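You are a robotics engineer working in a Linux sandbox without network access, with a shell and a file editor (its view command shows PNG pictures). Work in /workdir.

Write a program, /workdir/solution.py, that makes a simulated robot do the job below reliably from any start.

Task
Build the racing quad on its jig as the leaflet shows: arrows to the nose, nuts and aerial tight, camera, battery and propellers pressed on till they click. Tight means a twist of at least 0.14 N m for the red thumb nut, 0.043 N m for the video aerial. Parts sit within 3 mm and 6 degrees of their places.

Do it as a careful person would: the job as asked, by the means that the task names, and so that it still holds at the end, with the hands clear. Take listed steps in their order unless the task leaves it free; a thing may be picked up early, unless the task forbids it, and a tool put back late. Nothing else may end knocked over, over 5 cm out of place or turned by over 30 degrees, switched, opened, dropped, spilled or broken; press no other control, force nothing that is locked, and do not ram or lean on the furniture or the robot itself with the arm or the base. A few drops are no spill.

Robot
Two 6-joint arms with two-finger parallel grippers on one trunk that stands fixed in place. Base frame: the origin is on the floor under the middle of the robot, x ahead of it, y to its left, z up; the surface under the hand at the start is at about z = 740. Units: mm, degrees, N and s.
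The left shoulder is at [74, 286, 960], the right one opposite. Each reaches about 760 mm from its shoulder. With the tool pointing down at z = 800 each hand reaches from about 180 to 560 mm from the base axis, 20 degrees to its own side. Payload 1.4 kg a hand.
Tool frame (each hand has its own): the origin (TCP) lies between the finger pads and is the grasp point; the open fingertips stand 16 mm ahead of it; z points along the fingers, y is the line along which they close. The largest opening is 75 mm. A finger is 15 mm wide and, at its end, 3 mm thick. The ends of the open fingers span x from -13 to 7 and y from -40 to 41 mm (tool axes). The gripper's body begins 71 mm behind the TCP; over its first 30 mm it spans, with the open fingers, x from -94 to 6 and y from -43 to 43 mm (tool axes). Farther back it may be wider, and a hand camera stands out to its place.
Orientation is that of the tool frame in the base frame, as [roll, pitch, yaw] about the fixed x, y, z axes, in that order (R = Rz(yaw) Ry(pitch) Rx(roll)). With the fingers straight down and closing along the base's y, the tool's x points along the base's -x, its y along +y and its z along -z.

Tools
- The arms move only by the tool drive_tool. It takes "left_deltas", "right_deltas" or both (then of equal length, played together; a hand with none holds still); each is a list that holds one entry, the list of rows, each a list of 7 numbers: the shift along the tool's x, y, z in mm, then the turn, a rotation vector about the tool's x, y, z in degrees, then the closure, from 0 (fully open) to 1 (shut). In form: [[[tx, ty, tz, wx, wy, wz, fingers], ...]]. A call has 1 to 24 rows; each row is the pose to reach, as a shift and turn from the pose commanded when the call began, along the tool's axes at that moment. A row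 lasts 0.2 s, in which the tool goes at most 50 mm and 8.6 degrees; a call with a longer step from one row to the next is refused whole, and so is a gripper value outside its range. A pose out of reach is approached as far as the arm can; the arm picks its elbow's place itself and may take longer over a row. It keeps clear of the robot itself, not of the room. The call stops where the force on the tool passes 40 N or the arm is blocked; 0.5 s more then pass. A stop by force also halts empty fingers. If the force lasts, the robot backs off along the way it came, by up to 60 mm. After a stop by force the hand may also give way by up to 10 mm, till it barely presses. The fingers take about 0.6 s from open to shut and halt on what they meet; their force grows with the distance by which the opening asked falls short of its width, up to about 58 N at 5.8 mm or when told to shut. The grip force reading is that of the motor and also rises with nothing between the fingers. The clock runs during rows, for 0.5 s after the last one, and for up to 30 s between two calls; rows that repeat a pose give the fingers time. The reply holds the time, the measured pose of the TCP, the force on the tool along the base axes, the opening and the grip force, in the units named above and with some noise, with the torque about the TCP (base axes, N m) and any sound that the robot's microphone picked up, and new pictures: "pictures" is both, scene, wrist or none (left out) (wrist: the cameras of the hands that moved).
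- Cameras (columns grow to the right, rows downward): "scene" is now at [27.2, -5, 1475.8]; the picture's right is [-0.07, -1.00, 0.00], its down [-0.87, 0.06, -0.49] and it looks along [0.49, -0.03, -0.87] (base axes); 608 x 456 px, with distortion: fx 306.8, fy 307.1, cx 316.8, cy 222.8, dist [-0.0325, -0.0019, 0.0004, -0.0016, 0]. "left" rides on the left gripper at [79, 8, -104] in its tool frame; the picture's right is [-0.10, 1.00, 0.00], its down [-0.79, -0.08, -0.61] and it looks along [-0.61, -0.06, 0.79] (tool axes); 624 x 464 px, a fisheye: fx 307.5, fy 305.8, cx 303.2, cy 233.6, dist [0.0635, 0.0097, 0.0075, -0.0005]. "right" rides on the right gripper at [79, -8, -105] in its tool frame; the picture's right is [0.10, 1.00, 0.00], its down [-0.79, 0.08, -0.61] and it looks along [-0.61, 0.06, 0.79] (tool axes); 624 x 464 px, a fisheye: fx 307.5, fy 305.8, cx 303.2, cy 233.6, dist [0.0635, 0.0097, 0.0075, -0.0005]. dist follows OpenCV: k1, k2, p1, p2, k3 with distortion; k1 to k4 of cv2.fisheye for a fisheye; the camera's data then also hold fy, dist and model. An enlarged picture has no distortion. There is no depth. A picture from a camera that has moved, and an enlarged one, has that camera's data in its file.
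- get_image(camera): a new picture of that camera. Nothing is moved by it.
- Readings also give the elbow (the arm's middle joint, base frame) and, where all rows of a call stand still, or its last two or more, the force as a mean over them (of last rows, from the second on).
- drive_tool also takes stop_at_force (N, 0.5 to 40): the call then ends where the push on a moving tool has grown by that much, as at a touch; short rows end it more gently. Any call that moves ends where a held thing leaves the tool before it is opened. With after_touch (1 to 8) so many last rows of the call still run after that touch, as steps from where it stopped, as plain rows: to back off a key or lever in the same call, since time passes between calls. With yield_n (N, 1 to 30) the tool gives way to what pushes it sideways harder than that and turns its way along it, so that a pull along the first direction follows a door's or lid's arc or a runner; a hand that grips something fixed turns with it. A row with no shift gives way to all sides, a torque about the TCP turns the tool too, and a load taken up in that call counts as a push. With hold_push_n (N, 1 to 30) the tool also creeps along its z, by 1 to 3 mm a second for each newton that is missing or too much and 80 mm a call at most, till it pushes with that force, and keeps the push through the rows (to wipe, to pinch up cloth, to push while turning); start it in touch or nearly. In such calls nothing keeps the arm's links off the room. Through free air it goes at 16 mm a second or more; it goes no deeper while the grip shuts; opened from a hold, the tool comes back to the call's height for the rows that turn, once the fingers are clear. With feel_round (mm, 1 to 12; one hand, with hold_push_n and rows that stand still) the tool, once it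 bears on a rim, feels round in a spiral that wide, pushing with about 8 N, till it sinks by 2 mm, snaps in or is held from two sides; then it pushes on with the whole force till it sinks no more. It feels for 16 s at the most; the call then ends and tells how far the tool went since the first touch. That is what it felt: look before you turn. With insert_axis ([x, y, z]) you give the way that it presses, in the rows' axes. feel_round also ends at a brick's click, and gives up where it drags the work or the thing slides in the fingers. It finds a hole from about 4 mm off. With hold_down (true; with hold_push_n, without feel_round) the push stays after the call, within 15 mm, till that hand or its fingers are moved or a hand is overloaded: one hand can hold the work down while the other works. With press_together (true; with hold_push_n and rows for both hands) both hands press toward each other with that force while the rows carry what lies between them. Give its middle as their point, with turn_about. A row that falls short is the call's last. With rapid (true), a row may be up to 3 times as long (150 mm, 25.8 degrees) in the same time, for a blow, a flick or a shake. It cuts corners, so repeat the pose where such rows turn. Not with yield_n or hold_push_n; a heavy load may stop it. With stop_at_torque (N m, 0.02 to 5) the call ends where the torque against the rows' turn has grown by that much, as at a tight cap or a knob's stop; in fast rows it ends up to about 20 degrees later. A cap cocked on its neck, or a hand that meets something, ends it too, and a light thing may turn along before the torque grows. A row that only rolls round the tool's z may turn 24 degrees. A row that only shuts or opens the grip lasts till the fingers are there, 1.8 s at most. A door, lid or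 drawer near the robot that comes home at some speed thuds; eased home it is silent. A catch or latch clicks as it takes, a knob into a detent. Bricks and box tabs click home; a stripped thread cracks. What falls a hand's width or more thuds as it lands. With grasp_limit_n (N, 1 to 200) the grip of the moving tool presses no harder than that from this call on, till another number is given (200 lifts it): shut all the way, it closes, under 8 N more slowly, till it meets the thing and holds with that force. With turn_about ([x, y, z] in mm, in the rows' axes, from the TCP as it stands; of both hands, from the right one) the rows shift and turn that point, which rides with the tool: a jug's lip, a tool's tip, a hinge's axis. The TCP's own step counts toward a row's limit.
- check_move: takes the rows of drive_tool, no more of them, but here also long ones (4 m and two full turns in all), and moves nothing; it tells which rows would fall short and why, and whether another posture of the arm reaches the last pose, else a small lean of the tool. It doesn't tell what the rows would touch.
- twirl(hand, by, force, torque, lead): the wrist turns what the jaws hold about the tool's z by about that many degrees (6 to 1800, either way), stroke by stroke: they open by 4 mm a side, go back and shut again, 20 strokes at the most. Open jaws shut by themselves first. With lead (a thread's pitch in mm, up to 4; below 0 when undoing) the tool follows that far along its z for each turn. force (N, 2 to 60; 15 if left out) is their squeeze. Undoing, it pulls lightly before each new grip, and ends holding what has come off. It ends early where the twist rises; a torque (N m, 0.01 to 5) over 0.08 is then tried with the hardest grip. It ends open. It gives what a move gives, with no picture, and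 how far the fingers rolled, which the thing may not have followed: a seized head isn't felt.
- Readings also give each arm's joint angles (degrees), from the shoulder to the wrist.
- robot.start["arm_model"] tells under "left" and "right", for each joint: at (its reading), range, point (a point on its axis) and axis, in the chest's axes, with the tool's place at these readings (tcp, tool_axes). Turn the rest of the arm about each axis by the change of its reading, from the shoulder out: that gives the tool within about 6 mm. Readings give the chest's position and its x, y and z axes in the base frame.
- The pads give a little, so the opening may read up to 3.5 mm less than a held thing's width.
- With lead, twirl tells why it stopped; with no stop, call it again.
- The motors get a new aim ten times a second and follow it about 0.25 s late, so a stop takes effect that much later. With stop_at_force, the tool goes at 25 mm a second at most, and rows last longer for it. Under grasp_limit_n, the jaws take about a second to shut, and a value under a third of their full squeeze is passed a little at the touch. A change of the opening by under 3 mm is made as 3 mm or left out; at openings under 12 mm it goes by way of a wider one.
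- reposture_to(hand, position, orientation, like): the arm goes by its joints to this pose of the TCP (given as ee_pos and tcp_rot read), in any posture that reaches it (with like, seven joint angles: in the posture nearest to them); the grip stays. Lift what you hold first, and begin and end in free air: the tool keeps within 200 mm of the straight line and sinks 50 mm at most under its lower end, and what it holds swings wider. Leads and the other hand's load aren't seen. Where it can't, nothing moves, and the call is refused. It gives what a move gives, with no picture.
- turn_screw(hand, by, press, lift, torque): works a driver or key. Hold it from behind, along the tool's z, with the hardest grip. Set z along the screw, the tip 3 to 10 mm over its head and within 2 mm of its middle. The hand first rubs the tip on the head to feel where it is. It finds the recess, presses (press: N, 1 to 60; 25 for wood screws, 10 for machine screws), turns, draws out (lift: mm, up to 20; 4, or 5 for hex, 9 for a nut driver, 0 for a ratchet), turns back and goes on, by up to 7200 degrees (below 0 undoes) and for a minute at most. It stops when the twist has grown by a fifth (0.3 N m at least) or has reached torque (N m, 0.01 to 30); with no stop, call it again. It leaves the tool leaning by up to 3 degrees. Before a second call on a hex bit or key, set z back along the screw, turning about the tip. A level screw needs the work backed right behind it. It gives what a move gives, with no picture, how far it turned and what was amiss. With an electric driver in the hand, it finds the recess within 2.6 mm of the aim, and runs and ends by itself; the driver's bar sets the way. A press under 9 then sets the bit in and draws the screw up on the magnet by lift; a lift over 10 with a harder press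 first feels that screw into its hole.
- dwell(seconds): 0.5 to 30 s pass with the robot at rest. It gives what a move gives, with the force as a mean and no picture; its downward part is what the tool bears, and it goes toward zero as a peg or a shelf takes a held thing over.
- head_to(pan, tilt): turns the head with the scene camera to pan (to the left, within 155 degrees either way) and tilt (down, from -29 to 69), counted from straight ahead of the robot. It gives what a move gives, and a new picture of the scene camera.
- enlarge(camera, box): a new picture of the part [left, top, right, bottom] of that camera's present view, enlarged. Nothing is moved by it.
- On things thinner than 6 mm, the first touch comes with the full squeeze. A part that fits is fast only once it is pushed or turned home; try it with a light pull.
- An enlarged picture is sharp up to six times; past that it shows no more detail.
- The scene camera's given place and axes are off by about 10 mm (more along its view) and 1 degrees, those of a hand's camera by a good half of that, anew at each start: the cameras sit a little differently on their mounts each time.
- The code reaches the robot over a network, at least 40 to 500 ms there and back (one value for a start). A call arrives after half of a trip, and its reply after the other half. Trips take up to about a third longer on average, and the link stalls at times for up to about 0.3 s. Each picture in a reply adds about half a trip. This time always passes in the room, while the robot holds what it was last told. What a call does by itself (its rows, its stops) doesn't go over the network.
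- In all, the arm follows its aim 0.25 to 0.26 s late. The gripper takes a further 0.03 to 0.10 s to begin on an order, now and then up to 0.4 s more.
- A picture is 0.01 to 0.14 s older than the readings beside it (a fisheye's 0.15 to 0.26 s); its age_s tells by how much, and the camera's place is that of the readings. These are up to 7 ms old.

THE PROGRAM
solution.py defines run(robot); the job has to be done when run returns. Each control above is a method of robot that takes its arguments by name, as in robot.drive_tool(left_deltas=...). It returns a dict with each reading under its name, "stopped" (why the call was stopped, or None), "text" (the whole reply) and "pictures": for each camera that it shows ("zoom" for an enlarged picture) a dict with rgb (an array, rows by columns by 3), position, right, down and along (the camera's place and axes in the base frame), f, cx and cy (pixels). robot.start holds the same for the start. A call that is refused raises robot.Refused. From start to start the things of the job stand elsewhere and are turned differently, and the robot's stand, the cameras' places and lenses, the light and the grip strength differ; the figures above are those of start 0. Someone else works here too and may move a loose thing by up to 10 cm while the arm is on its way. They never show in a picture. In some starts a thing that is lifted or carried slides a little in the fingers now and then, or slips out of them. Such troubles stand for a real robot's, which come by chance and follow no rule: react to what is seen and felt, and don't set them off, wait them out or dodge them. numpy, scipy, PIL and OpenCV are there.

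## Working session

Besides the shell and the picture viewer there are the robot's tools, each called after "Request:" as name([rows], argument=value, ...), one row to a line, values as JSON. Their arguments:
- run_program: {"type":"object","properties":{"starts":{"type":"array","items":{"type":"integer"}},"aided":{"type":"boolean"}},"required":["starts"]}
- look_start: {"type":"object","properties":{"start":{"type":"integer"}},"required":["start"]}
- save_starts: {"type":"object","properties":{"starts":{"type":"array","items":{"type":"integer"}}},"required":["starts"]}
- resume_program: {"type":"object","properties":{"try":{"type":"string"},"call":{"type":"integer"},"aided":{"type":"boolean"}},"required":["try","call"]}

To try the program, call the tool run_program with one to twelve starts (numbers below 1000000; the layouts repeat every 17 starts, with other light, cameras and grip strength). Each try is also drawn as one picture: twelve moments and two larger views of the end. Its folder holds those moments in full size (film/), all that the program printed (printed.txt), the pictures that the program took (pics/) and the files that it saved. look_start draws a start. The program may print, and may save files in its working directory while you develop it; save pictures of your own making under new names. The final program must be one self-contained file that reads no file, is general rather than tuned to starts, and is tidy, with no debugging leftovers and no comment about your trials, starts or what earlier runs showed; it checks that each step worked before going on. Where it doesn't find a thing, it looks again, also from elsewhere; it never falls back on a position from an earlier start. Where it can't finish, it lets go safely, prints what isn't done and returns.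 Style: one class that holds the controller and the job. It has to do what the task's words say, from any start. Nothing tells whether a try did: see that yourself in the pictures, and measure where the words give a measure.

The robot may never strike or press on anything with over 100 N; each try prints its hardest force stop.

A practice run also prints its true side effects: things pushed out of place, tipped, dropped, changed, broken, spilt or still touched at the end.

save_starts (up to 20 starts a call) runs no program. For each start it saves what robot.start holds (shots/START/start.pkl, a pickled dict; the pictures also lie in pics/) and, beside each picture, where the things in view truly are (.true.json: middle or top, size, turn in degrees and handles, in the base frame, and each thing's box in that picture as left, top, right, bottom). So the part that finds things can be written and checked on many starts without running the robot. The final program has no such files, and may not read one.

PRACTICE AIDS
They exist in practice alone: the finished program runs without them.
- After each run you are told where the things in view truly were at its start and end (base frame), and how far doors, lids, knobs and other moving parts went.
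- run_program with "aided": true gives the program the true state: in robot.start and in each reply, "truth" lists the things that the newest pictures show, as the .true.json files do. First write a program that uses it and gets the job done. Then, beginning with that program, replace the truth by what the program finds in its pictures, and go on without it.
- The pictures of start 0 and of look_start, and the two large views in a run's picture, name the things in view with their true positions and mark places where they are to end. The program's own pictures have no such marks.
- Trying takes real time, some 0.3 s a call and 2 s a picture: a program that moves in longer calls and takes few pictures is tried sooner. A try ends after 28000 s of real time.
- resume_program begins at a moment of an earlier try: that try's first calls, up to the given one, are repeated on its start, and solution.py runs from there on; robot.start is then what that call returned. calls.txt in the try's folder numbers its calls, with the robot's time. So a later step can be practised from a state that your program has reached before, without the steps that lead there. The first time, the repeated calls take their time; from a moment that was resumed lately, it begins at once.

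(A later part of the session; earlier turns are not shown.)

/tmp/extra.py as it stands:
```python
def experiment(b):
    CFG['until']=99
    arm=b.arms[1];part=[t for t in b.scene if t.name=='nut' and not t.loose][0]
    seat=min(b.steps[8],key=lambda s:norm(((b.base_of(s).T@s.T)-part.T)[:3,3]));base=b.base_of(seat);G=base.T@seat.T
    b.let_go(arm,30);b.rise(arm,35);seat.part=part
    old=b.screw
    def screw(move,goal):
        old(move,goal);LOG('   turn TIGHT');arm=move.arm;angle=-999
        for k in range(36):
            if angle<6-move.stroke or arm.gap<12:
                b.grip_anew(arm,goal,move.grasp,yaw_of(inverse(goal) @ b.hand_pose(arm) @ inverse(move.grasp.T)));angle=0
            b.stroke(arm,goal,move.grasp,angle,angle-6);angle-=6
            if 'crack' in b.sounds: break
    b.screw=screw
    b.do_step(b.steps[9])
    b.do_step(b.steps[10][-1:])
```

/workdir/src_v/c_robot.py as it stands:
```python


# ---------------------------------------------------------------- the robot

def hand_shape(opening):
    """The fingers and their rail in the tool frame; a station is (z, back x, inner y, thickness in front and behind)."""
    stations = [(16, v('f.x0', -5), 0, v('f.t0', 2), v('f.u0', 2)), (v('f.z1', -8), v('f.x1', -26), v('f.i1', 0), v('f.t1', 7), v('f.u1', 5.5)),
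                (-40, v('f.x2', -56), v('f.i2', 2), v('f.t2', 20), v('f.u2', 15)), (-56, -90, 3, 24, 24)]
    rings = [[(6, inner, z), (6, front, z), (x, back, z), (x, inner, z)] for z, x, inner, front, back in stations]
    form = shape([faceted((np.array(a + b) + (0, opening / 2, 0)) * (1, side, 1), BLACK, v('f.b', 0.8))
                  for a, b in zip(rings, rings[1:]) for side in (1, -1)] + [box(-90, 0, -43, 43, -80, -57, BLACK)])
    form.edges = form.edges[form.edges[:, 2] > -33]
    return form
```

```bash
cd /workdir; ls; wc -l src/*.py dev/hook.py; cat mk.sh; cat ed; cat dev/cfg.json; ls runs | tail -20
```

```text
dev
ed
lg.sh
lq.sh
mk.sh
mont.py
old
pics
runs
shots
sm.sh
solution.py
src
src_v
start0
v
   85 src/a_geometry.py
  162 src/b_solids.py
  126 src/c_parts.py
   15 src/c_robot.py
  287 src/d_vision.py
  118 src/e_arm.py
  217 src/f_finding.py
  243 src/g_planning.py
   23 src/g_steps.py
  539 src/h_builder.py
  103 dev/hook.py
 1918 total
#!/bin/bash
cd /workdir; if [ "$1" = final ]; then cat src/*.py > solution.py; else cat src/*.py dev/hook.py > solution.py; fi; python -c "import ast;ast.parse(open('solution.py').read())"
#!/bin/bash
cd /workdir; python -c "import sys;exec(open('dev/ed.py').read());exec(sys.stdin.read())" && ./mk.sh
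{"try":"020_start0","state":"look484"}
014_start12
014_start4
014_start7
015_start0
015_start12
015_start4
015_start7
016_start7
017_start7
018_start7
019_start0
019_start12
019_start4
019_start7
020_start0
021_start0
022_start0
023_start0
024_start0
025_start0
```

```bash
cd /workdir; cat src/a_geometry.py src/b_solids.py src/c_parts.py
```

```text
"""Builds the racing quad on its jig.

Every part is known as a small solid model.  The head camera finds the parts; the hand
cameras fit the models to the edges in their pictures, which tells where a part lies, how
it sits in the fingers and where its seat is.  The same fits keep correcting the arms'
readings.  Lengths are in mm, angles in degrees, poses are 4 x 4 matrices.
"""
from copy import copy
from types import SimpleNamespace as Record

import cv2
import numpy as np
from scipy.spatial import ConvexHull
from scipy.spatial.transform import Rotation

cv2.setNumThreads(1)

# ---------------------------------------------------------------- poses

UP = np.array([0.0, 0.0, 1.0])
TABLE_Z = 740.0


def turn(axes, degrees):
    return Rotation.from_euler(axes, degrees, degrees=True).as_matrix()


def pose(position=(0, 0, 0), rotation=np.eye(3)):
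    T = np.eye(4)
    T[:3, :3], T[:3, 3] = rotation, position
    return T


def flat(x, y, z, yaw=0.0):
    return pose((x, y, z), turn("z", yaw))


def inverse(T):
    return pose(-T[:3, :3].T @ T[:3, 3], T[:3, :3].T)


def carry(T, points):
    return np.asarray(points, float) @ T[:3, :3].T + T[:3, 3]


def shifted(T, shift):
    return pose(shift) @ T


def raised(T, height):
    return shifted(T, (0, 0, height))


def step_of(T):
    """A pose as six numbers: its shift and its rotation vector."""
    return np.r_[T[:3, 3], Rotation.from_matrix(T[:3, :3]).as_rotvec(degrees=True)]


def pose_of(step):
    return pose(step[:3], Rotation.from_rotvec(step[3:], degrees=True).as_matrix())


def yaw_of(T):
    return np.degrees(np.arctan2(T[1, 0], T[0, 0]))


def tilt_of(T):
    return np.degrees(np.arccos(np.clip(T[2, 2], -1, 1)))


def wrap(angle, period=360.0):
    return (angle + period / 2) % period - period / 2


def norm(v):
    return np.linalg.norm(v, axis=-1)


def unit(v):
    return v / np.maximum(norm(v), 1e-9)[..., None]


def dot(a, b):
    return (a * b).sum(-1)


# ---------------------------------------------------------------- solid models
# A shape is a set of convex solids, pierced by upright holes.  Its edges are kept as rows of
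# (centre, tangent, outward direction, radius of the rounding, reach of the rounding, side).


def edge_rows(points, tangent, normal_a, normal_b, bevel):
    points, tangent, normal_a, normal_b = np.broadcast_arrays(points, tangent, normal_a, normal_b)
    outward = unit(normal_a + normal_b)
    reach = dot(outward, normal_a)[:, None]
    centre = points - outward * bevel / reach
    return np.hstack([centre, tangent, outward, 0 * reach + bevel, reach, 0 * reach])


def along(a, b, spacing=1.5):
    count = max(1, round(norm(b - a) / spacing + 0.013))
    return a + (b - a) * ((np.arange(count) + 0.5) / count)[:, None]


def rim(x, y, radius, z, slope_a, slope_b, bevel=0.0):
    """A round edge between two faces whose normals are given as (outward, upward)."""
    count = max(12, round(4 * radius + 0.013))
    angle = np.arange(count) * 2 * np.pi / count
    out = np.c_[np.cos(angle), np.sin(angle), 0 * angle]
    return edge_rows(out * radius + (x, y, z), np.cross(UP, out), out * slope_a[0] + UP * slope_a[1],
                     out * slope_b[0] + UP * slope_b[1], bevel)


def solid(corners, colour, edges):
    hull = ConvexHull(corners)
    faces = hull.equations[np.unique(hull.equations.round(4) + 0.0, axis=0, return_index=True)[1]]
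    return Record(corners=np.asarray(corners, float), faces=faces, colour=colour, edges=edges)


def slab(outline, z0, z1, colour, bevel=0.0):
    """A convex outline, given anticlockwise, drawn up from z0 to z1."""
    foot = np.c_[outline, np.full(len(outline), z0)]
    top = foot + UP * (z1 - z0)
    tangents = unit(np.roll(foot, -1, 0) - foot)
    normals = np.cross(tangents, UP)
    edges = []
    for i in range(len(foot)):
        j = (i + 1) % len(foot)
        edges.append(edge_rows(along(top[i], top[j]), tangents[i], normals[i], UP, bevel))
        if z1 - z0 > 0.5:
            edges.append(edge_rows(along(foot[i], foot[j]), tangents[i], normals[i], -UP, bevel))
            edges.append(edge_rows(along(foot[j], top[j]), UP, normals[i], normals[j], bevel))
    return solid(np.vstack([foot, top]), colour, np.vstack(edges))


def box(x0, x1, y0, y1, z0, z1, colour, bevel=0.0):
    return slab([(x0, y0), (x1, y0), (x1, y1), (x0, y1)], z0, z1, colour, bevel)


def rounded(half_x, half_y, radius):
    """The outline of a rectangle with round corners."""
    angles = np.radians([(quarter + t) * 90 for quarter in range(4) for t in (0, 0.25, 0.5, 0.75, 1)])
    signs = np.repeat([(1, 1), (-1, 1), (-1, -1), (1, -1)], 5, 0)
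    return signs * (half_x - radius, half_y - radius) + radius * np.c_[np.cos(angles), np.sin(angles)]


def lathed(x, y, profile, colour, bevel=0.0):
    """A convex round body on an upright axis; the profile lists (radius, z) from below."""
    profile = np.array(profile, float)
    runs = unit(np.diff(profile, axis=0))
    slopes = [(0, -1), *np.c_[runs[:, 1], -runs[:, 0]], (0, 1)]
    edges = [rim(x, y, r, z, slopes[i], slopes[i + 1], bevel) for i, (r, z) in enumerate(profile)]
    for a, b in zip(profile, profile[1:]):
        edges += [[(x, y, z, 0, 0, 1, 0, 0, 0, r, 1, side) for r, z in along(a, b) for side in (-1, 1)]]
    sides = 16 if len(profile) < 3 else 12
    angle = np.arange(sides) * 2 * np.pi / sides
    corners = [(x + 1.01 * r * np.cos(a), y + 1.01 * r * np.sin(a), z) for r, z in profile for a in angle]
    return solid(corners, colour, np.vstack(edges))


def disc(x, y, radius, z0, z1, colour, bevel=0.0):
    return lathed(x, y, [(radius, z0), (radius, z1)], colour, bevel)


def faceted(corners, colour, bevel=0.0):
    """The convex hull of some corners."""
    hull, edges = ConvexHull(corners), []
    for i, triangle in enumerate(hull.simplices):
        for k, j in enumerate(hull.neighbors[i]):
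            normal_a, normal_b = hull.equations[[i, j], :3]
            if j > i and normal_a @ normal_b < 0.97:
                a, b = hull.points[np.delete(triangle, k)]
                edges.append(edge_rows(along(a, b, 1.0), unit(b - a), normal_a, normal_b, bevel))
    return solid(corners, colour, np.vstack(edges))


def moved(piece, T):
    edges = piece.edges.copy()
    edges[:, :3] = carry(T, edges[:, :3])
    edges[:, 3:6], edges[:, 6:9] = edges[:, 3:6] @ T[:3, :3].T, edges[:, 6:9] @ T[:3, :3].T
    return solid(carry(T, piece.corners), piece.colour, edges)


def arrow(x0, x1, x2, y, half_shaft, half_head, z, colour):
    """A printed arrow that points along x."""
    return [box(x0, x1, y - half_shaft, y + half_shaft, z - 0.3, z + 0.05, colour),
            slab([(x1, y - half_head), (x2, y), (x1, y + half_head)], z - 0.3, z + 0.05, colour)]


def shape(solids, holes=()):
    """Joins solids; a hole is (x, y, radius, foot z, top z)."""
    faces = np.tile([0, 0, 0, -1.0], (len(solids), max(len(s.faces) for s in solids), 1))
    for k, s in enumerate(solids):
        faces[k, :len(s.faces)] = s.faces
    edges = [s.edges for s in solids]
    for x, y, radius, z0, z1 in holes:
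        edges += [rim(x, y, radius, z1, (-1, 0), (0, 1)), rim(x, y, radius, z0, (-1, 0), (0, -1))]
    middles = np.array([(s.corners.min(0) + s.corners.max(0)) / 2 for s in solids])
    radii = np.array([norm(s.corners - m).max() for s, m in zip(solids, middles)])
    corners = np.vstack([s.corners for s in solids])
    middle = (corners.min(0) + corners.max(0)) / 2
    return Record(solids=solids, faces=faces, colours=np.array([s.colour for s in solids], float), holes=holes,
                  edges=np.vstack(edges), middles=middles, radii=radii, corners=corners, middle=middle,
                  radius=norm(corners - middle).max())


def cast(form, eye, rays):
    """How far each ray from the eye goes till it meets the shape, and the colour and normal there."""
    depth, colour, normal = np.full(len(rays), np.inf), np.zeros((len(rays), 3)), np.zeros((len(rays), 3))
    offsets = form.middles - eye
    ray, piece = np.nonzero(dot(offsets, offsets) - (rays @ offsets.T) ** 2 < form.radii ** 2)
    if not len(ray):
        return depth, colour, normal
    faces, ways = form.faces[piece], rays[ray]
    rate = np.einsum("nkj,nj->nk", faces[..., :3], ways)
    rate[rate == 0] = 1e-12
    crossing = -(form.faces[..., :3] @ eye + form.faces[..., 3])[piece] / rate
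    entries = np.where(rate < 0, crossing, -np.inf)
    face = entries.argmax(1)
    enter, leave = entries.max(1), np.where(rate > 0, crossing, np.inf).min(1)
    normals = faces[np.arange(len(ray)), face, :3]
    for x, y, radius, _, _ in form.holes:
        start = eye[:2] - (x, y)
        inside = norm(start + ways[:, :2] * np.maximum(enter, 0)[:, None]) < radius
        a, b = dot(ways[inside, :2], ways[inside, :2]) + 1e-12, ways[inside, :2] @ start
        enter[inside] = (np.sqrt(np.maximum(b * b - a * (start @ start - radius ** 2), 0)) - b) / a
        normals[inside] = -UP
    hits = np.nonzero((enter < leave) & (enter > 0))[0]
    hits = hits[np.argsort(-enter[hits])]
    depth[ray[hits]], colour[ray[hits]], normal[ray[hits]] = enter[hits], form.colours[piece[hits]], normals[hits]
    return depth, colour, normal


def edge_points(form, eye):
    """Where the shape's edges show from the eye: points, tangents, and which of them are outlines."""
    centre, tangent, outward = form.edges[:, :3], form.edges[:, 3:6], form.edges[:, 6:9]
    radius, reach, side = form.edges[:, 9:].T
    sight = unit(centre - eye)
    across = unit(np.cross(tangent, sight))
    lean = dot(across, outward)
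    across *= np.where(side != 0, side, np.sign(lean))[:, None]
    outline = (side != 0) | (np.abs(lean) > reach)
    points = centre + radius[:, None] * np.where(outline[:, None], across, outward)
    usable = (outline | (dot(outward, sight) < 0)) & (np.abs(dot(tangent, sight)) < 0.97)
    return Record(points=points, tangent=tangent, across=across, outline=outline, usable=usable,
                  bevel=np.where(side != 0, 0, radius), bulge=np.abs(side) * np.sqrt(2 * radius / (1.02 - dot(tangent, sight) ** 2)))


# ---------------------------------------------------------------- the kit
# Each part's frame has its origin on its underside, z up, and x towards the nose (an arm's: towards its motor).

TABLE_BLUE, WOOD, GREY, BLACK = (130, 168, 198), (182, 170, 136), (104, 111, 123), (28, 30, 33)
ORANGE, RED, BLUE, YELLOW = (190, 96, 40), (150, 30, 30), (30, 72, 155), (170, 138, 30)
GREEN, PURPLE, TEAL, BRASS = (48, 127, 58), (86, 45, 148), (26, 125, 132), (180, 128, 30)
WHITE, SILVER, STEEL, DARK_STEEL = (195, 202, 207), (225, 228, 235), (172, 180, 192), (75, 80, 88)
SLATE, PIN = (88, 112, 142), (48, 51, 56)
CORNERS = ((1, 1), (-1, 1), (-1, -1), (1, -1))
STACK, STUD, SOCKET, MOTOR = 15.25, 52.0, -78.0, 83.1
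LEAFLET_LEAN = 20


def jig_shape():
    return shape([
        box(-95, 95, -95, 95, 0, 6, WOOD, 0.5),
        box(-86, 86, -14, 14, 6, 22, GREY, 0.5),
        *[disc(74 * i, 74 * j, 11, 6, 24.5, GREY, 0.3) for i, j in CORNERS],
        *[lathed(38 * i, 8, [(2, 22), (2, 25.9), (0.9, 30.4)], GREY) for i in (-1, 1)],
        *arrow(8, 25, 42, -70, 4.4, 12.3, 6, ORANGE)])


def bottom_plate_shape():
    wing = [(34, 18), (31.8, 27.8), (30.2, 30.4), (27.5, 31)]
    wing += [(-x, y) for x, y in wing[::-1]]
    c0, c1, cw, ch, wall = 64.6, 89.6, 12.8, 16.2, 2.9
    x0, x1, x2, x3, e0, e1 = -88, -70, 75, 91, 12, 14
    return shape([
        slab([(x0, -e0), (x1, -19), (x2, -19), (x3, -e1), (x3, e1), (x2, 19), (x1, 19), (x0, e0)], 0, 2.5, BLACK),
        slab(wing + [(-x, -y) for x, y in wing], 0, 2.5, BLACK),
        *[lathed(STACK * i, STACK * j, [(1.5, 2.5), (1.5, 38.5), (0.65, 43.1)], PIN) for i, j in CORNERS],
        *[lathed(25.5 * i, 25.5 * j, [(2, 2.5), (2, 7.9), (0.8, 11.6)], PIN) for i, j in CORNERS],
        *[disc(STUD * i, 0, 2.5, 2.5, 44.5, PIN) for i in (-1, 1)],
        *[lathed(STUD * i, 0, [(2.5, 44.5), (2.5, 55.3), (1.5, 56.8)], STEEL) for i in (-1, 1)],
        box(SOCKET - 8, SOCKET + 8, -9, 9, 2.5, 14.5, (135, 137, 138), 1.2),
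        lathed(SOCKET, 0, [(3, 14.5), (3, 22.1), (2, 23.6)], BRASS),
        box(c0, c1, cw - wall, cw, 2.5, ch, ORANGE, 0.3), box(c0, c1, -cw, wall - cw, 2.5, ch, ORANGE, 0.3),
        box(c0, c0 + wall, wall - cw, cw - wall, 2.5, ch, ORANGE, 0.3),
        box(c1 - wall, c1, wall - cw, cw - wall, 2.5, 8.3, ORANGE, 0.3)],
        [(38 * i, 8, 2.4, 0, 2.5) for i in (-1, 1)])


def arm_shape(colour):
    return shape([
        box(-7, MOTOR - 10, -7, 7, 0, 5, colour, 0.3),
        disc(MOTOR, 0, 13.7, 0, 5, colour, 0.3),
        disc(MOTOR, 0, 11, 5, 8.5, DARK_STEEL),
        disc(MOTOR, 0, 12.5, 8.5, 10.6, STEEL), disc(MOTOR, 0, 12.5, 10.6, 16, colour),
        lathed(MOTOR, 0, [(12.5, 16), (12.5, 19.1), (11.9, 20)], STEEL),
        lathed(MOTOR, 0, [(2.4, 20), (2.4, 27.4), (1, 30)], (140, 144, 150)),
        box(19, 26, -4, 4, 5, 6.4, BLACK, 0.3),
        box(26, MOTOR - 10, -2.3, 2.3, 5, 6.8, BLACK, 0.6)],
        [(0, 0, 1.7, 0, 5), (14.45, 0, 2.2, 0, 5)])


def board_shape(colour, ink):
    h, z0, z1, top = 18.2, 2.5, 4.1, 11.5
    return shape([
        slab(rounded(h, h, 3), z0, z1, colour),
        box(-10.6, 10.6, -10.2, 10.2, z1, top, colour, 0.5),
        *[disc(STACK * i, STACK * j, 3.55, 0, 12, BLACK, 0.3) for i, j in CORNERS],
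        box(-17.2, -12.3, -6, 6, z1, 6.8, WHITE, 0.3), box(12.3, 17.2, -6, 6, z1, 6.8, BLACK, 0.3),
        *arrow(-8.6, 0, 8.7, 0, 2.3, 6.3, top, ink)],
        [(STACK * i, STACK * j, 1.9, 0, 12) for i, j in CORNERS])


def top_plate_shape():
    return shape([
        slab(rounded(63, 19, 8), 0, 2, BLACK),
        *[box(-22, 22, *sorted((16 * i, 19 * i)), 2, 11, ORANGE, 0.5) for i in (-1, 1)],
        *[box(*sorted((30.5 * i, 33.5 * i)), -9, 9, 2, 7, ORANGE, 0.5) for i in (-1, 1)]],
        [(STUD * i, 0, 3, 0, 2) for i in (-1, 1)])


def sleeve_shape():
    return shape([disc(0, 0, 6, 0, 42, SILVER, 0.5)], [(0, 0, 2.7, 0, 42)])


def nut_shape():
    return shape([disc(0, 0, 7.1, 0, 4.1, BLACK), disc(0, 0, 9.7, 4.1, 14, RED, 0.3)], [(0, 0, 2.8, 0, 14)])


def aerial_shape():
    z0, z1 = 11.5, 50.7
    return shape([disc(0, 0, 6, 0, z0, BRASS, 0.5), disc(0, 0, 2.7, z0, z1, BLACK),
                  lathed(0, 0, [(8.9, z1), (8.9, 66.6), (7.1, 68.6)], TEAL)])


def camera_shape():
    lens = moved(disc(0, 0, 5.9, 9.6, 18.2, BLACK, 0.5), pose((0, 0, 18.1), turn("y", 90)))
    return shape([box(-9.6, 9.6, -9.6, 9.6, 0, 26.3, WHITE, 1.2), lens])


def battery_shape():
    l, w, z = 29.9, 15.5, 26
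    return shape([box(-l, l, -w, w, 0, z, SLATE, 1.8), box(1.5 - l, l - 1.5, -10.9, -6.4, z - 0.3, z + 0.05, WHITE)])


def propeller_shape(colour, twist):
    stations = [(6, 3.2, 2.6), (14.9, 5.9, 2.9), (25.5, 6.9, 2.6),
                (39.4, 5.6, 1.6), (51.1, 1.3, 0.3)]
    blade = faceted([(x, w * i, 4.7 + h * i * twist + k) for x, w, h in stations for i in (-1, 1) for k in (-0.2, 0.2)], colour)
    return shape([disc(0, 0, 7, 0, 10, colour, 0.4), blade, moved(blade, flat(0, 0, 0, 180))], [(0, 0, 2.5, 0, 10)])


def tray_shape():
    return shape([box(-70, 70, -75, 75, 0, 4, WOOD, 0.5), *[box(x - 3.4, x + 3.4, -70, 70, 4, 14, WOOD, 0.5) for x in (-46.6, 46.6)]])


def rack_shape():
    return shape([box(-75, 75, -16, 16, 0, 6, WOOD, 0.5)])


def leaflet_shape():
    return shape([moved(box(0, 3, -205, 205, 0, 285, WHITE), pose(rotation=turn("y", LEAFLET_LEAN)))])


def make_forms():
    return {"jig": jig_shape(), "bottom plate": bottom_plate_shape(), "top plate": top_plate_shape(),
            "green arm": arm_shape(GREEN), "purple arm": arm_shape(PURPLE),
            "red board": board_shape(RED, WHITE), "blue board": board_shape(BLUE, WHITE),
            "yellow board": board_shape(YELLOW, BLACK), "sleeve": sleeve_shape(), "nut": nut_shape(),
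            "aerial": aerial_shape(), "camera": camera_shape(), "battery": battery_shape(),
            "green propeller": propeller_shape(GREEN, 1), "purple propeller": propeller_shape(PURPLE, -1),
            "tray": tray_shape(), "rack": rack_shape(), "leaflet": leaflet_shape()}
```

```bash
cd /workdir; cat src/c_robot.py src/d_vision.py src/e_arm.py
```

```text
# ---------------------------------------------------------------- the robot's hand

# A finger's sections in the tool frame: z, back x, inner y, and the thickness in front and behind.
FINGER = np.array([(16, -6.2, 0, 2.7, 2.2), (-9.3, -27.1, 0.2, 7.1, 7.1), (-40, -56, 2.5, 19.4, 17.7), (-56, -90, 3, 24, 24)])


def hand_shape(opening):
    """The fingers and their rail."""
    rings = [[(6, inner, z), (6, front, z), (x, back, z), (x, inner, z)] for z, x, inner, front, back in FINGER]
    form = shape([faceted((np.array(a + b) + (0, opening / 2, 0)) * (1, side, 1), BLACK, 0.8)
                  for a, b in zip(rings, rings[1:]) for side in (1, -1)] + [box(-90, 0, -43, 43, -80, -57, BLACK)])
    form.edges = form.edges[form.edges[:, 2] > -33]
    return form

# ---------------------------------------------------------------- fitting models to pictures
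# A body is a shape with a pose T, and what is believed of that pose: a mean (prior) and a
# covariance (spread) of the six-number step from it.  A view is a picture whose camera is such a body;
# its riders are bodies that move with the camera.

OPPONENT = np.array([[0.3, 0.3, 0.3], [0.707, -0.707, 0], [0.408, 0.408, -0.816]])
SEEN = 0.28  # the least share of a thing's edges that shows where the thing is


def spread_of(xy, z, tilt, yaw):
    return np.diag(np.square([xy, xy, z, tilt, tilt, yaw]))


def level_spread(T, xy, z, tilt, yaw):
    """A spread along the room's axes, for a pose T in any attitude."""
    axes = np.kron(np.eye(2), T[:3, :3])
    return axes.T @ spread_of(xy, z, tilt, yaw) @ axes


def spread_within(T, sizes):
    """The spread of a pose T that wanders by these sizes along and about the axes it is given in."""
    lever = np.radians(np.cross(np.eye(3), T[:3, 3])).T
    axes = np.kron(np.eye(2), T[:3, :3].T) @ np.block([[np.eye(3), lever], [0 * lever, np.eye(3)]])
    return axes @ np.diag(np.square(sizes)) @ axes.T


def body(name, form, T, spread=None):
    return Record(name=name, form=form, T=T, prior=T, spread=spread, score=0.0, seen=0, sought=0, loose=False)


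def settle(thing, T, spread):
    thing.T, thing.prior, thing.spread = T, T, spread


def tone(rgb):
    """Colours as brightness and two hues, in which a change of light is only an offset."""
    return (np.log(np.asarray(rgb, np.float32) + 10) @ OPPONENT.T).astype(np.float32)


def camera_pose(picture):
    return pose(picture["position"], np.array([picture["right"], picture["down"], picture["along"]]).T)


def make_view(picture, T=None, spread=None):
    rgb = picture["rgb"].astype(np.float32)
    view = body("view", None, camera_pose(picture) if T is None else T, spread)
    view.f, view.centre, view.size = picture["f"], np.array([picture["cx"], picture["cy"]]), np.array(rgb.shape[1::-1])
    view.riders = []
    view.rgb, view.tones = cv2.GaussianBlur(rgb, (0, 0), 0.6), tone(cv2.GaussianBlur(rgb, (0, 0), 1.0))
    return view


def pixels(view, points):
    local = carry(inverse(view.T), points)
    return view.centre + view.f * local[..., :2] / np.maximum(local[..., 2:], 1e-3)


def sight_lines(view, uv):
    xy = (np.asarray(uv, float) - view.centre) / view.f
    return unit(np.concatenate([xy, np.ones_like(xy[..., :1])], -1)) @ view.T[:3, :3].T


def on_plane(view, uv, z):
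    rays = sight_lines(view, uv)
    return view.T[:3, 3] + rays * (z - view.T[2, 3]) / np.minimum(rays[..., 2:], -1e-3)


def in_frame(view, uv, margin=0):
    return ((uv >= margin) & (uv <= view.size - 1 - margin)).all(-1)


def reach_for(view, thing, length):
    """So many mm at the thing, as a reach in pixels."""
    return int(np.clip(length * view.f / norm(thing.T[:3, 3] - view.T[:3, 3]), 5, 40))


def read_pixels(image, uv):
    uv = uv.astype(np.float32)
    grid = uv.reshape(len(uv), -1, 2)
    found = cv2.remap(image, grid, None, cv2.INTER_LINEAR, borderMode=cv2.BORDER_REPLICATE)
    return found.reshape(*uv.shape[:-1], *image.shape[2:])


def trace(scene, eye, rays):
    """What the rays meet among the bodies or on the table: depth, shaded colour and which body."""
    depth = (TABLE_Z - eye[2]) / np.minimum(rays[:, 2], -1e-3)
    colour, owner = np.tile(np.array(TABLE_BLUE, float), (len(rays), 1)), np.full(len(rays), -1)
    for k, thing in enumerate(scene):
        back = inverse(thing.T)
        local_eye, local_rays = carry(back, eye), rays @ back[:3, :3].T
        offset = thing.form.middle - local_eye
        near = np.nonzero(offset @ offset - (local_rays @ offset) ** 2 < thing.form.radius ** 2)[0]
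        if len(near):
            d, c, n = cast(thing.form, local_eye, local_rays[near])
            first = (d < depth[near]) | (np.isfinite(d) & (owner[near] < 0))
            shade = 0.58 + 0.42 * (n[first] @ thing.T[2, :3]).clip(-0.6, 1)
            depth[near[first]], colour[near[first]], owner[near[first]] = d[first], c[first] * shade[:, None], k
    return depth, colour, owner


def visible_edges(view, thing, scene, most=400):
    """Samples of the body's edges that should show in the view, with the tones on their two sides."""
    eye = view.T[:3, 3]
    edge = edge_points(thing.form, carry(inverse(thing.T), eye))
    index = np.nonzero(edge.usable & in_frame(view, pixels(view, carry(thing.T, edge.points)), 4))[0]
    if len(index) > 3 * most:
        index = index[np.linspace(0, len(index) - 1, 3 * most).astype(int)]
    points, across = carry(thing.T, edge.points[index]), edge.across[index] @ thing.T[:3, :3].T
    distance = norm(points - eye)
    gap = np.maximum(1.5 * distance / view.f, 0.35 + 0.45 * edge.bevel[index])
    sides = np.vstack([points - across * gap[:, None], points + across * gap[:, None]])
    for rider, T in view.riders:
        rider.T = view.T @ T
    scene = [thing] + [other for other in scene + [rider for rider, _ in view.riders] if other is not thing]
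    depth, colour, owner = trace(scene, eye, unit(sides - eye))
    depth, tones, owner = depth.reshape(2, -1) - distance, tone(colour).reshape(2, -1, 3), owner.reshape(2, -1)
    slack = 4 * gap + 0.5 + edge.bulge[index] * np.sqrt(gap)
    at_edge = (owner == 0) & (np.abs(depth) < slack)
    keep = np.where(edge.outline[index], at_edge[0] & (depth[1] > -4 * gap - 0.5), at_edge[0] & at_edge[1])
    keep &= norm(tones[1] - tones[0]) > 0.16
    keep = np.nonzero(keep)[0]
    if len(keep) > most:
        keep = keep[np.linspace(0, len(keep) - 1, most).astype(int)]
    index, points = index[keep], points[keep]
    uv = pixels(view, points)
    tangent = unit(pixels(view, points + 0.1 * edge.tangent[index] @ thing.T[:3, :3].T) - uv)
    normal = tangent[:, ::-1] * (1, -1)
    normal *= np.sign(dot(normal, pixels(view, points + 0.1 * across[keep]) - uv))[:, None]
    return Record(view=view, thing=thing, index=index, points=edge.points[index], normal=normal,
                  inner=tones[0, keep], outer=tones[1, keep], outline=edge.outline[index])


def likeness(seen, expected):
    """From 0 to 1: how well steps of tone across an edge agree with the expected ones; shading may add to these."""
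    shading = np.clip(seen[..., :1] - expected[..., :1], -0.35, 0.35)
    expected = expected + shading * np.float32([1, 0, 0])
    square = np.maximum(dot(expected, expected), 0.04)
    share = dot(seen, expected) / square
    miss = np.sqrt(np.maximum(dot(seen, seen) / square - share ** 2, 0))
    return np.clip(np.minimum(1.6 * share, 1) - 0.9 * miss / np.maximum(share, 0.6), 0, 1)


def find_edges(samples, reach):
    """Looks across each sampled edge, up to reach pixels either way, for its place in the picture."""
    view, normal = samples.view, samples.normal
    uv = pixels(view, carry(samples.thing.T, samples.points))
    offsets = np.arange(-reach - 3, reach + 4)
    line = uv[:, None] + offsets[:, None] * normal[:, None]
    beside = 1.2 * normal[:, None, ::-1] * (1, -1)
    tones = read_pixels(view.tones, line)
    rgb = sum(read_pixels(view.rgb, line + k * beside) for k in (-1, 0, 1)) / 3
    match = likeness(tones[:, 4:] - tones[:, :-4], (samples.outer - samples.inner)[:, None])[:, 1:-1]
    slope = norm(rgb[:, 2:] - rgb[:, :-2])[:, 1:-1]
    before, here, after = slope[:, :-2], slope[:, 1:-1], slope[:, 2:]
    peak = (here >= before) & (here > after)
    merit = match * peak * (0.5 + 0.5 * here / (here.max(1, keepdims=True) + 1e-6))
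    best = (merit * (1 - 0.5 * (offsets[3:-3] / (reach + 1)) ** 2)).argmax(1)
    pick = np.arange(len(uv)), best
    fine = 0.5 * (before - after)[pick] / np.minimum((before + after - 2 * here)[pick], -1e-6)
    samples.found = uv + normal * (offsets[3:-3][best] + fine.clip(-0.5, 0.5))[:, None]
    samples.match = match[pick] * peak[pick] * in_frame(view, samples.found, 2)
    samples.weight = samples.match * np.minimum(here[pick] / 20, 1) * np.where(samples.outline, 1, 0.5)


def misses(samples):
    """How far, in pixels, the found edges lie from the model's, and how that changes with the
    steps of the body and of the camera."""
    view, thing, normal = samples.view, samples.thing, samples.normal
    relative = inverse(view.T) @ thing.T
    local = carry(relative, samples.points)
    xy = local[:, :2] / local[:, 2:]
    pull = np.c_[normal, -dot(normal, xy)] * view.f / local[:, 2:]
    pull_body = pull @ relative[:3, :3]
    return (dot(samples.found - view.centre - view.f * xy, normal),
            np.c_[pull_body, np.radians(np.cross(samples.points, pull_body))],
            -np.c_[pull, np.radians(np.cross(local, pull))])


def fit(views, things, scene, reach=12, most=400):
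    """Moves the things and cameras that have a spread till the models lie on the pictures' edges.
    Each gets its remaining covariance as .doubt; each thing is told how many of its edge
    samples were .sought and .seen, and their ratio as .score."""
    free = [b for b in (*views, *things) if b.spread is not None]
    slot = {id(b): np.arange(6 * k, 6 * k + 6) for k, b in enumerate(free)}
    reaches = [r for r in (40, 24, 14, 8) if r < reach] + [5, 3, 3]
    for k, reach in enumerate([int(reach)] + reaches):
        if k in (0, len(reaches) - 2):
            sets = [visible_edges(view, thing, scene, most) for view in views for thing in things]
            sets = [s for s in sets if len(s.points) > 3]
        for samples in sets:
            find_edges(samples, reach)
        for softness in (0.8 * reach, 0.45 * reach, 0.25 * reach):
            H, g = np.zeros((6 * len(free),) * 2), np.zeros(6 * len(free))
            for b in free:
                info = np.linalg.inv(b.spread)
                H[np.ix_(slot[id(b)], slot[id(b)])] = info
                g[slot[id(b)]] = -info @ step_of(inverse(b.prior) @ b.T)
            for samples in sets:
                miss, by_body, by_camera = misses(samples)
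                weight = samples.weight / (1 + (miss / softness) ** 2) ** 2 / (0.5 + softness) ** 2
                movers = [(b, J) for b, J in ((samples.thing, by_body), (samples.view, by_camera)) if id(b) in slot]
                if movers:
                    where, J = np.concatenate([slot[id(b)] for b, _ in movers]), np.hstack([J for _, J in movers])
                    H[np.ix_(where, where)] += J.T @ (J * weight[:, None])
                    g[where] += J.T @ (miss * weight)
            steps = np.linalg.solve(H, g)
            for b in free:
                b.T = b.T @ pose_of(steps[slot[id(b)]])
    doubt = np.linalg.inv(H)
    for b in free:
        b.doubt = doubt[np.ix_(slot[id(b)], slot[id(b)])]
    for thing in things:
        mine = [s for s in sets if s.thing is thing]
        hits = np.concatenate([(s.match > 0.25) & (np.abs(misses(s)[0]) < 1.5) for s in mine] or [[]])
        thing.seen, thing.sought, thing.score = hits.sum(), len(hits), hits.sum() / max(len(hits), 1)
    return sets


def best_shift(sets, reach, stride):
    """The shift in the picture that lays the sampled edges best on it, and how well they then agree."""
    view = sets[0].view
    uv = np.vstack([pixels(view, carry(s.thing.T, s.points)) for s in sets])
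    normal, expected = np.vstack([s.normal for s in sets]), np.vstack([s.outer - s.inner for s in sets])
    keep = np.linspace(0, len(uv) - 1, min(len(uv), 160)).astype(int)
    span = np.arange(-(reach // stride), reach // stride + 1) * stride
    shifts = np.stack(np.meshgrid(span, span), -1).reshape(-1, 2)
    places, gap = uv[keep, None] + shifts, normal[keep, None] * (1.2 + 0.6 * stride)
    steps = read_pixels(view.tones, places + gap) - read_pixels(view.tones, places - gap)
    agreement = likeness(steps, expected[keep, None]).mean(0)
    return shifts[agreement.argmax()], agreement.max()


def swing(view, point, shift):
    """The turn about the camera that moves a point by a shift in the picture."""
    uv = pixels(view, point)
    axis = np.cross(sight_lines(view, uv), sight_lines(view, uv + shift))
    return pose(view.T[:3, 3]) @ pose(rotation=Rotation.from_rotvec(axis).as_matrix()) @ pose(-view.T[:3, 3])


def lock_on(view, things, scene, reach):
    """Turns the camera, by up to reach pixels, to where the things' edges lie best on the picture."""
    sets = [s for s in (visible_edges(view, thing, scene, 120) for thing in things) if len(s.points) > 3]
    start, tried = view.T, []
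    for roll in (0, -2, 2, -4, 4)[:1 + 2 * (reach // 40)] if sets else ():
        view.T = start @ flat(0, 0, 0, roll)
        shift, merit = best_shift(sets, reach, 2 + reach // 40)
        tried.append((merit, inverse(swing(view, view.T[:3, 3] + 200 * sight_lines(view, view.size / 2), shift)) @ view.T))
    view.T = max(tried, key=lambda trial: trial[0], default=(0, start))[1]


def share_found(things):
    return sum(thing.seen for thing in things) / max(1.0, sum(thing.sought for thing in things))


def find_bearings(view, things, reach):
    """Fits the camera and the things in view from several starts and keeps the likeliest fit; tells if that was good."""
    trials = []
    for swing_reach, edge_reach in (reach, max(10, reach // 4)), (0, 18), (min(2 * reach + 20, 160), 20):
        camera, copies = copy(view), [copy(thing) for thing in things]
        if swing_reach:
            lock_on(camera, copies, copies, swing_reach)
        fit([camera], copies, copies, edge_reach, 250)
        change = step_of(inverse(view.prior) @ camera.T)
        surprise = np.sqrt(change @ np.linalg.solve(view.spread, change))
        trials.append((share_found(copies) - 0.02 * max(0, surprise - 5), camera, copies))
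        if trials[-1][0] > 0.68:
            break
    merit, camera, copies = max(trials, key=lambda trial: trial[0])
    if merit < SEEN:
        return False
    for original, fitted in zip([view, *things], [camera, *copies]):
        vars(original).update(vars(fitted))
    return True


def seek(view, thing, scene, spread, tries):
    """A copy of the thing, fitted from several starts within a spread, in a view that is taken as true."""
    camera, trials = copy(view), []
    camera.spread, scene = None, [other for other in scene if other is not thing]
    for k, draw in enumerate(np.random.default_rng(1).normal(size=(tries, 6))):
        trial = body(thing.name, thing.form, thing.prior, spread)
        trial.T = thing.prior @ pose_of(np.linalg.cholesky(spread) @ draw * (k > 0))
        fit([camera], [trial], scene, reach_for(view, thing, 2.5 + min(k, 1)), 300)
        trials.append(trial)
    most = max(trial.sought for trial in trials)
    return max(trials, key=lambda trial: trial.seen / max(trial.sought, 0.7 * most, 1))


# ---------------------------------------------------------------- an arm's joints and their errors
# A posture is (bearing, shoulder, elbow, wrist, side lean, roll); these functions take stacks of them too.

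SIDES = {"left": 1, "right": -1}
UPPER_ARM, FOREARM, FOREARM_KINK = 264.0, np.hypot(245, 60), np.arctan2(60, 245)
WRIST_IN_TOOL = np.array([-44.0, 0, -166.3])
LOWEST = np.array([-120, -40, 27, -84, -75, -114.0])
HIGHEST = np.array([120, 100, 155, 84, 75, 114.0])
DOWN = np.diag([-1.0, 1, -1])


def shoulder_of(side):
    return np.array([60.0, 300.0 * SIDES[side], 960.0])


def level_axes(bearing):
    """The level directions away from the shoulder and across that."""
    out = np.stack([np.cos(bearing), np.sin(bearing), 0 * bearing], -1)
    return out, np.cross(UP, out)


def links_of(side, posture):
    """The tool's pose, and the middles of some balls that cover the elbow, the forearm and the wrist."""
    bearing, shoulder, elbow, wrist, lean, roll = np.radians(np.moveaxis(posture, -1, 0))[..., None]
    out, across = level_axes(bearing[..., 0])
    elbow_at = shoulder_of(side) + 20 * out + UPPER_ARM * (np.sin(shoulder) * out + np.cos(shoulder) * UP)
    slope = shoulder + elbow - FOREARM_KINK
    wrist_at = elbow_at + FOREARM * (np.sin(slope) * out + np.cos(slope) * UP)
    pitch = np.pi - shoulder - elbow - wrist
    down, ahead = np.sin(pitch) * out - np.cos(pitch) * UP, np.cos(pitch) * out + np.sin(pitch) * UP
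    beside = np.cos(lean) * across - np.sin(lean) * down
    T = np.zeros((*bearing.shape[:-1], 4, 4))
    T[..., :3, :3] = np.stack([-np.cos(roll) * ahead - np.sin(roll) * beside, np.cos(roll) * beside - np.sin(roll) * ahead,
                               np.cos(lean) * down + np.sin(lean) * across], -1)
    T[..., :3, 3], T[..., 3, 3] = wrist_at + 74 * down - T[..., :3, :3] @ WRIST_IN_TOOL, 1
    return T, np.stack([elbow_at, (elbow_at + wrist_at) / 2, wrist_at, wrist_at + 74 * down + 50 * ahead], -2)


def posture_of(side, T):
    """The posture with the tool at T; out of reach, the elbow comes out straight."""
    R = T[..., :3, :3]
    point = T[..., :3, 3] + R @ WRIST_IN_TOOL - shoulder_of(side)
    bearing = np.arctan2(point[..., 1], point[..., 0])
    out, across = level_axes(bearing)
    pitch = np.arctan2(dot(R[..., 2], out), -R[..., 2, 2])
    ahead = out * np.cos(pitch)[..., None] + UP * np.sin(pitch)[..., None]
    far, high = norm(point[..., :2]) - 20 - 74 * np.sin(pitch), point[..., 2] + 74 * np.cos(pitch)
    bend = np.arccos(np.clip((far ** 2 + high ** 2 - UPPER_ARM ** 2 - FOREARM ** 2) / (2 * UPPER_ARM * FOREARM), -1, 1))
    shoulder = np.arctan2(far, high) - np.arctan2(FOREARM * np.sin(bend), UPPER_ARM + FOREARM * np.cos(bend))
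    elbow = bend + FOREARM_KINK
    return np.degrees(np.stack([bearing, shoulder, elbow, np.pi - pitch - shoulder - elbow,
                                np.arcsin(np.clip(dot(R[..., 2], across), -1, 1)),
                                np.arctan2(-dot(R[..., 1], ahead), -dot(R[..., 0], ahead))], -1))


# The errors of an arm's readings, with their likely sizes: where the arm stands, the joints' zeros,
# their sag under the arm's weight, their play near the last look, and the hand's seat on the wrist.
STAND, ZEROS, SAG, PLAY, SEAT = (slice(6 * k, 6 * k + 6) for k in range(5))
ERROR_SIZES = np.array([8, 8, 4, 0.3, 0.3, 1, 1.5, 1.5, 1.5, 1.5, 1.5, 1.5, 0.2, 1, 1, 1, 1, 0.3,
                        0.2, 0.15, 0.15, 0.2, 0.25, 0.3, 0.5, 0.5, 0.5, 0.4, 0.4, 0.3])


def likeness_of_postures(a, b):
    return 0.85 * np.exp(-norm(a - b) / 40)


def joint_errors(arm, errors, posture):
    bearing, shoulder, elbow, wrist, lean, roll = np.radians(np.moveaxis(posture, -1, 0))
    forearm = np.sin(shoulder + elbow - FOREARM_KINK)
    loads = np.stack([bearing, np.sin(shoulder) + 0.6 * forearm - 1, forearm - 1, np.sin(shoulder + elbow + wrist),
                      np.sin(lean), np.sin(roll)], -1)
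    near = np.minimum(likeness_of_postures(posture, arm.last_look) / 0.85, 1)[..., None]
    return errors[ZEROS] + errors[SAG] * loads + errors[PLAY] * near


def stand_error(arm, errors):
    return pose(shoulder_of(arm.side)) @ pose_of(errors[STAND]) @ pose(-shoulder_of(arm.side))


def true_tool(arm, read, errors):
    posture = posture_of(arm.side, read)
    return stand_error(arm, errors) @ links_of(arm.side, posture + joint_errors(arm, errors, posture))[0] @ pose_of(errors[SEAT])


def true_camera(arm, read, errors):
    return true_tool(arm, read, errors) @ arm.mount


def posture_for(arm, T):
    """The posture to command so that the tool truly gets to T."""
    posture = posture_of(arm.side, inverse(stand_error(arm, arm.errors)) @ T @ inverse(pose_of(arm.errors[SEAT])))
    return posture - joint_errors(arm, arm.errors, posture - joint_errors(arm, arm.errors, posture))


def command_for(arm, T):
    return links_of(arm.side, posture_for(arm, T))[0]


def expect_camera(arm, read):
    """Carries what is known of the errors over to a new look; gives the camera's likely pose and spread."""
    posture = posture_of(arm.side, read)
    kept = np.ones(len(ERROR_SIZES))
    kept[PLAY] = likeness_of_postures(posture, arm.last_look)
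    arm.errors, arm.last_look = arm.errors * kept, posture
    arm.doubt = arm.doubt * np.outer(kept, kept) + np.diag((1 - kept ** 2) * ERROR_SIZES ** 2)
    T = true_camera(arm, read, arm.errors)
    nudged = arm.errors + 0.01 * np.eye(len(ERROR_SIZES))
    arm.effects = np.array([step_of(inverse(T) @ true_camera(arm, read, e)) for e in nudged]).T / 0.01
    return T, arm.effects @ arm.doubt @ arm.effects.T + spread_of(0.05, 0.05, 0.02, 0.02)


def learn_errors(arm, view):
    """Takes the fitted pose of the camera into the arm's errors."""
    gain = arm.doubt @ arm.effects.T @ np.linalg.inv(view.spread)
    arm.errors = arm.errors + gain @ step_of(inverse(view.prior) @ view.T)
    arm.doubt = arm.doubt - gain @ (view.spread - view.doubt) @ gain.T
```

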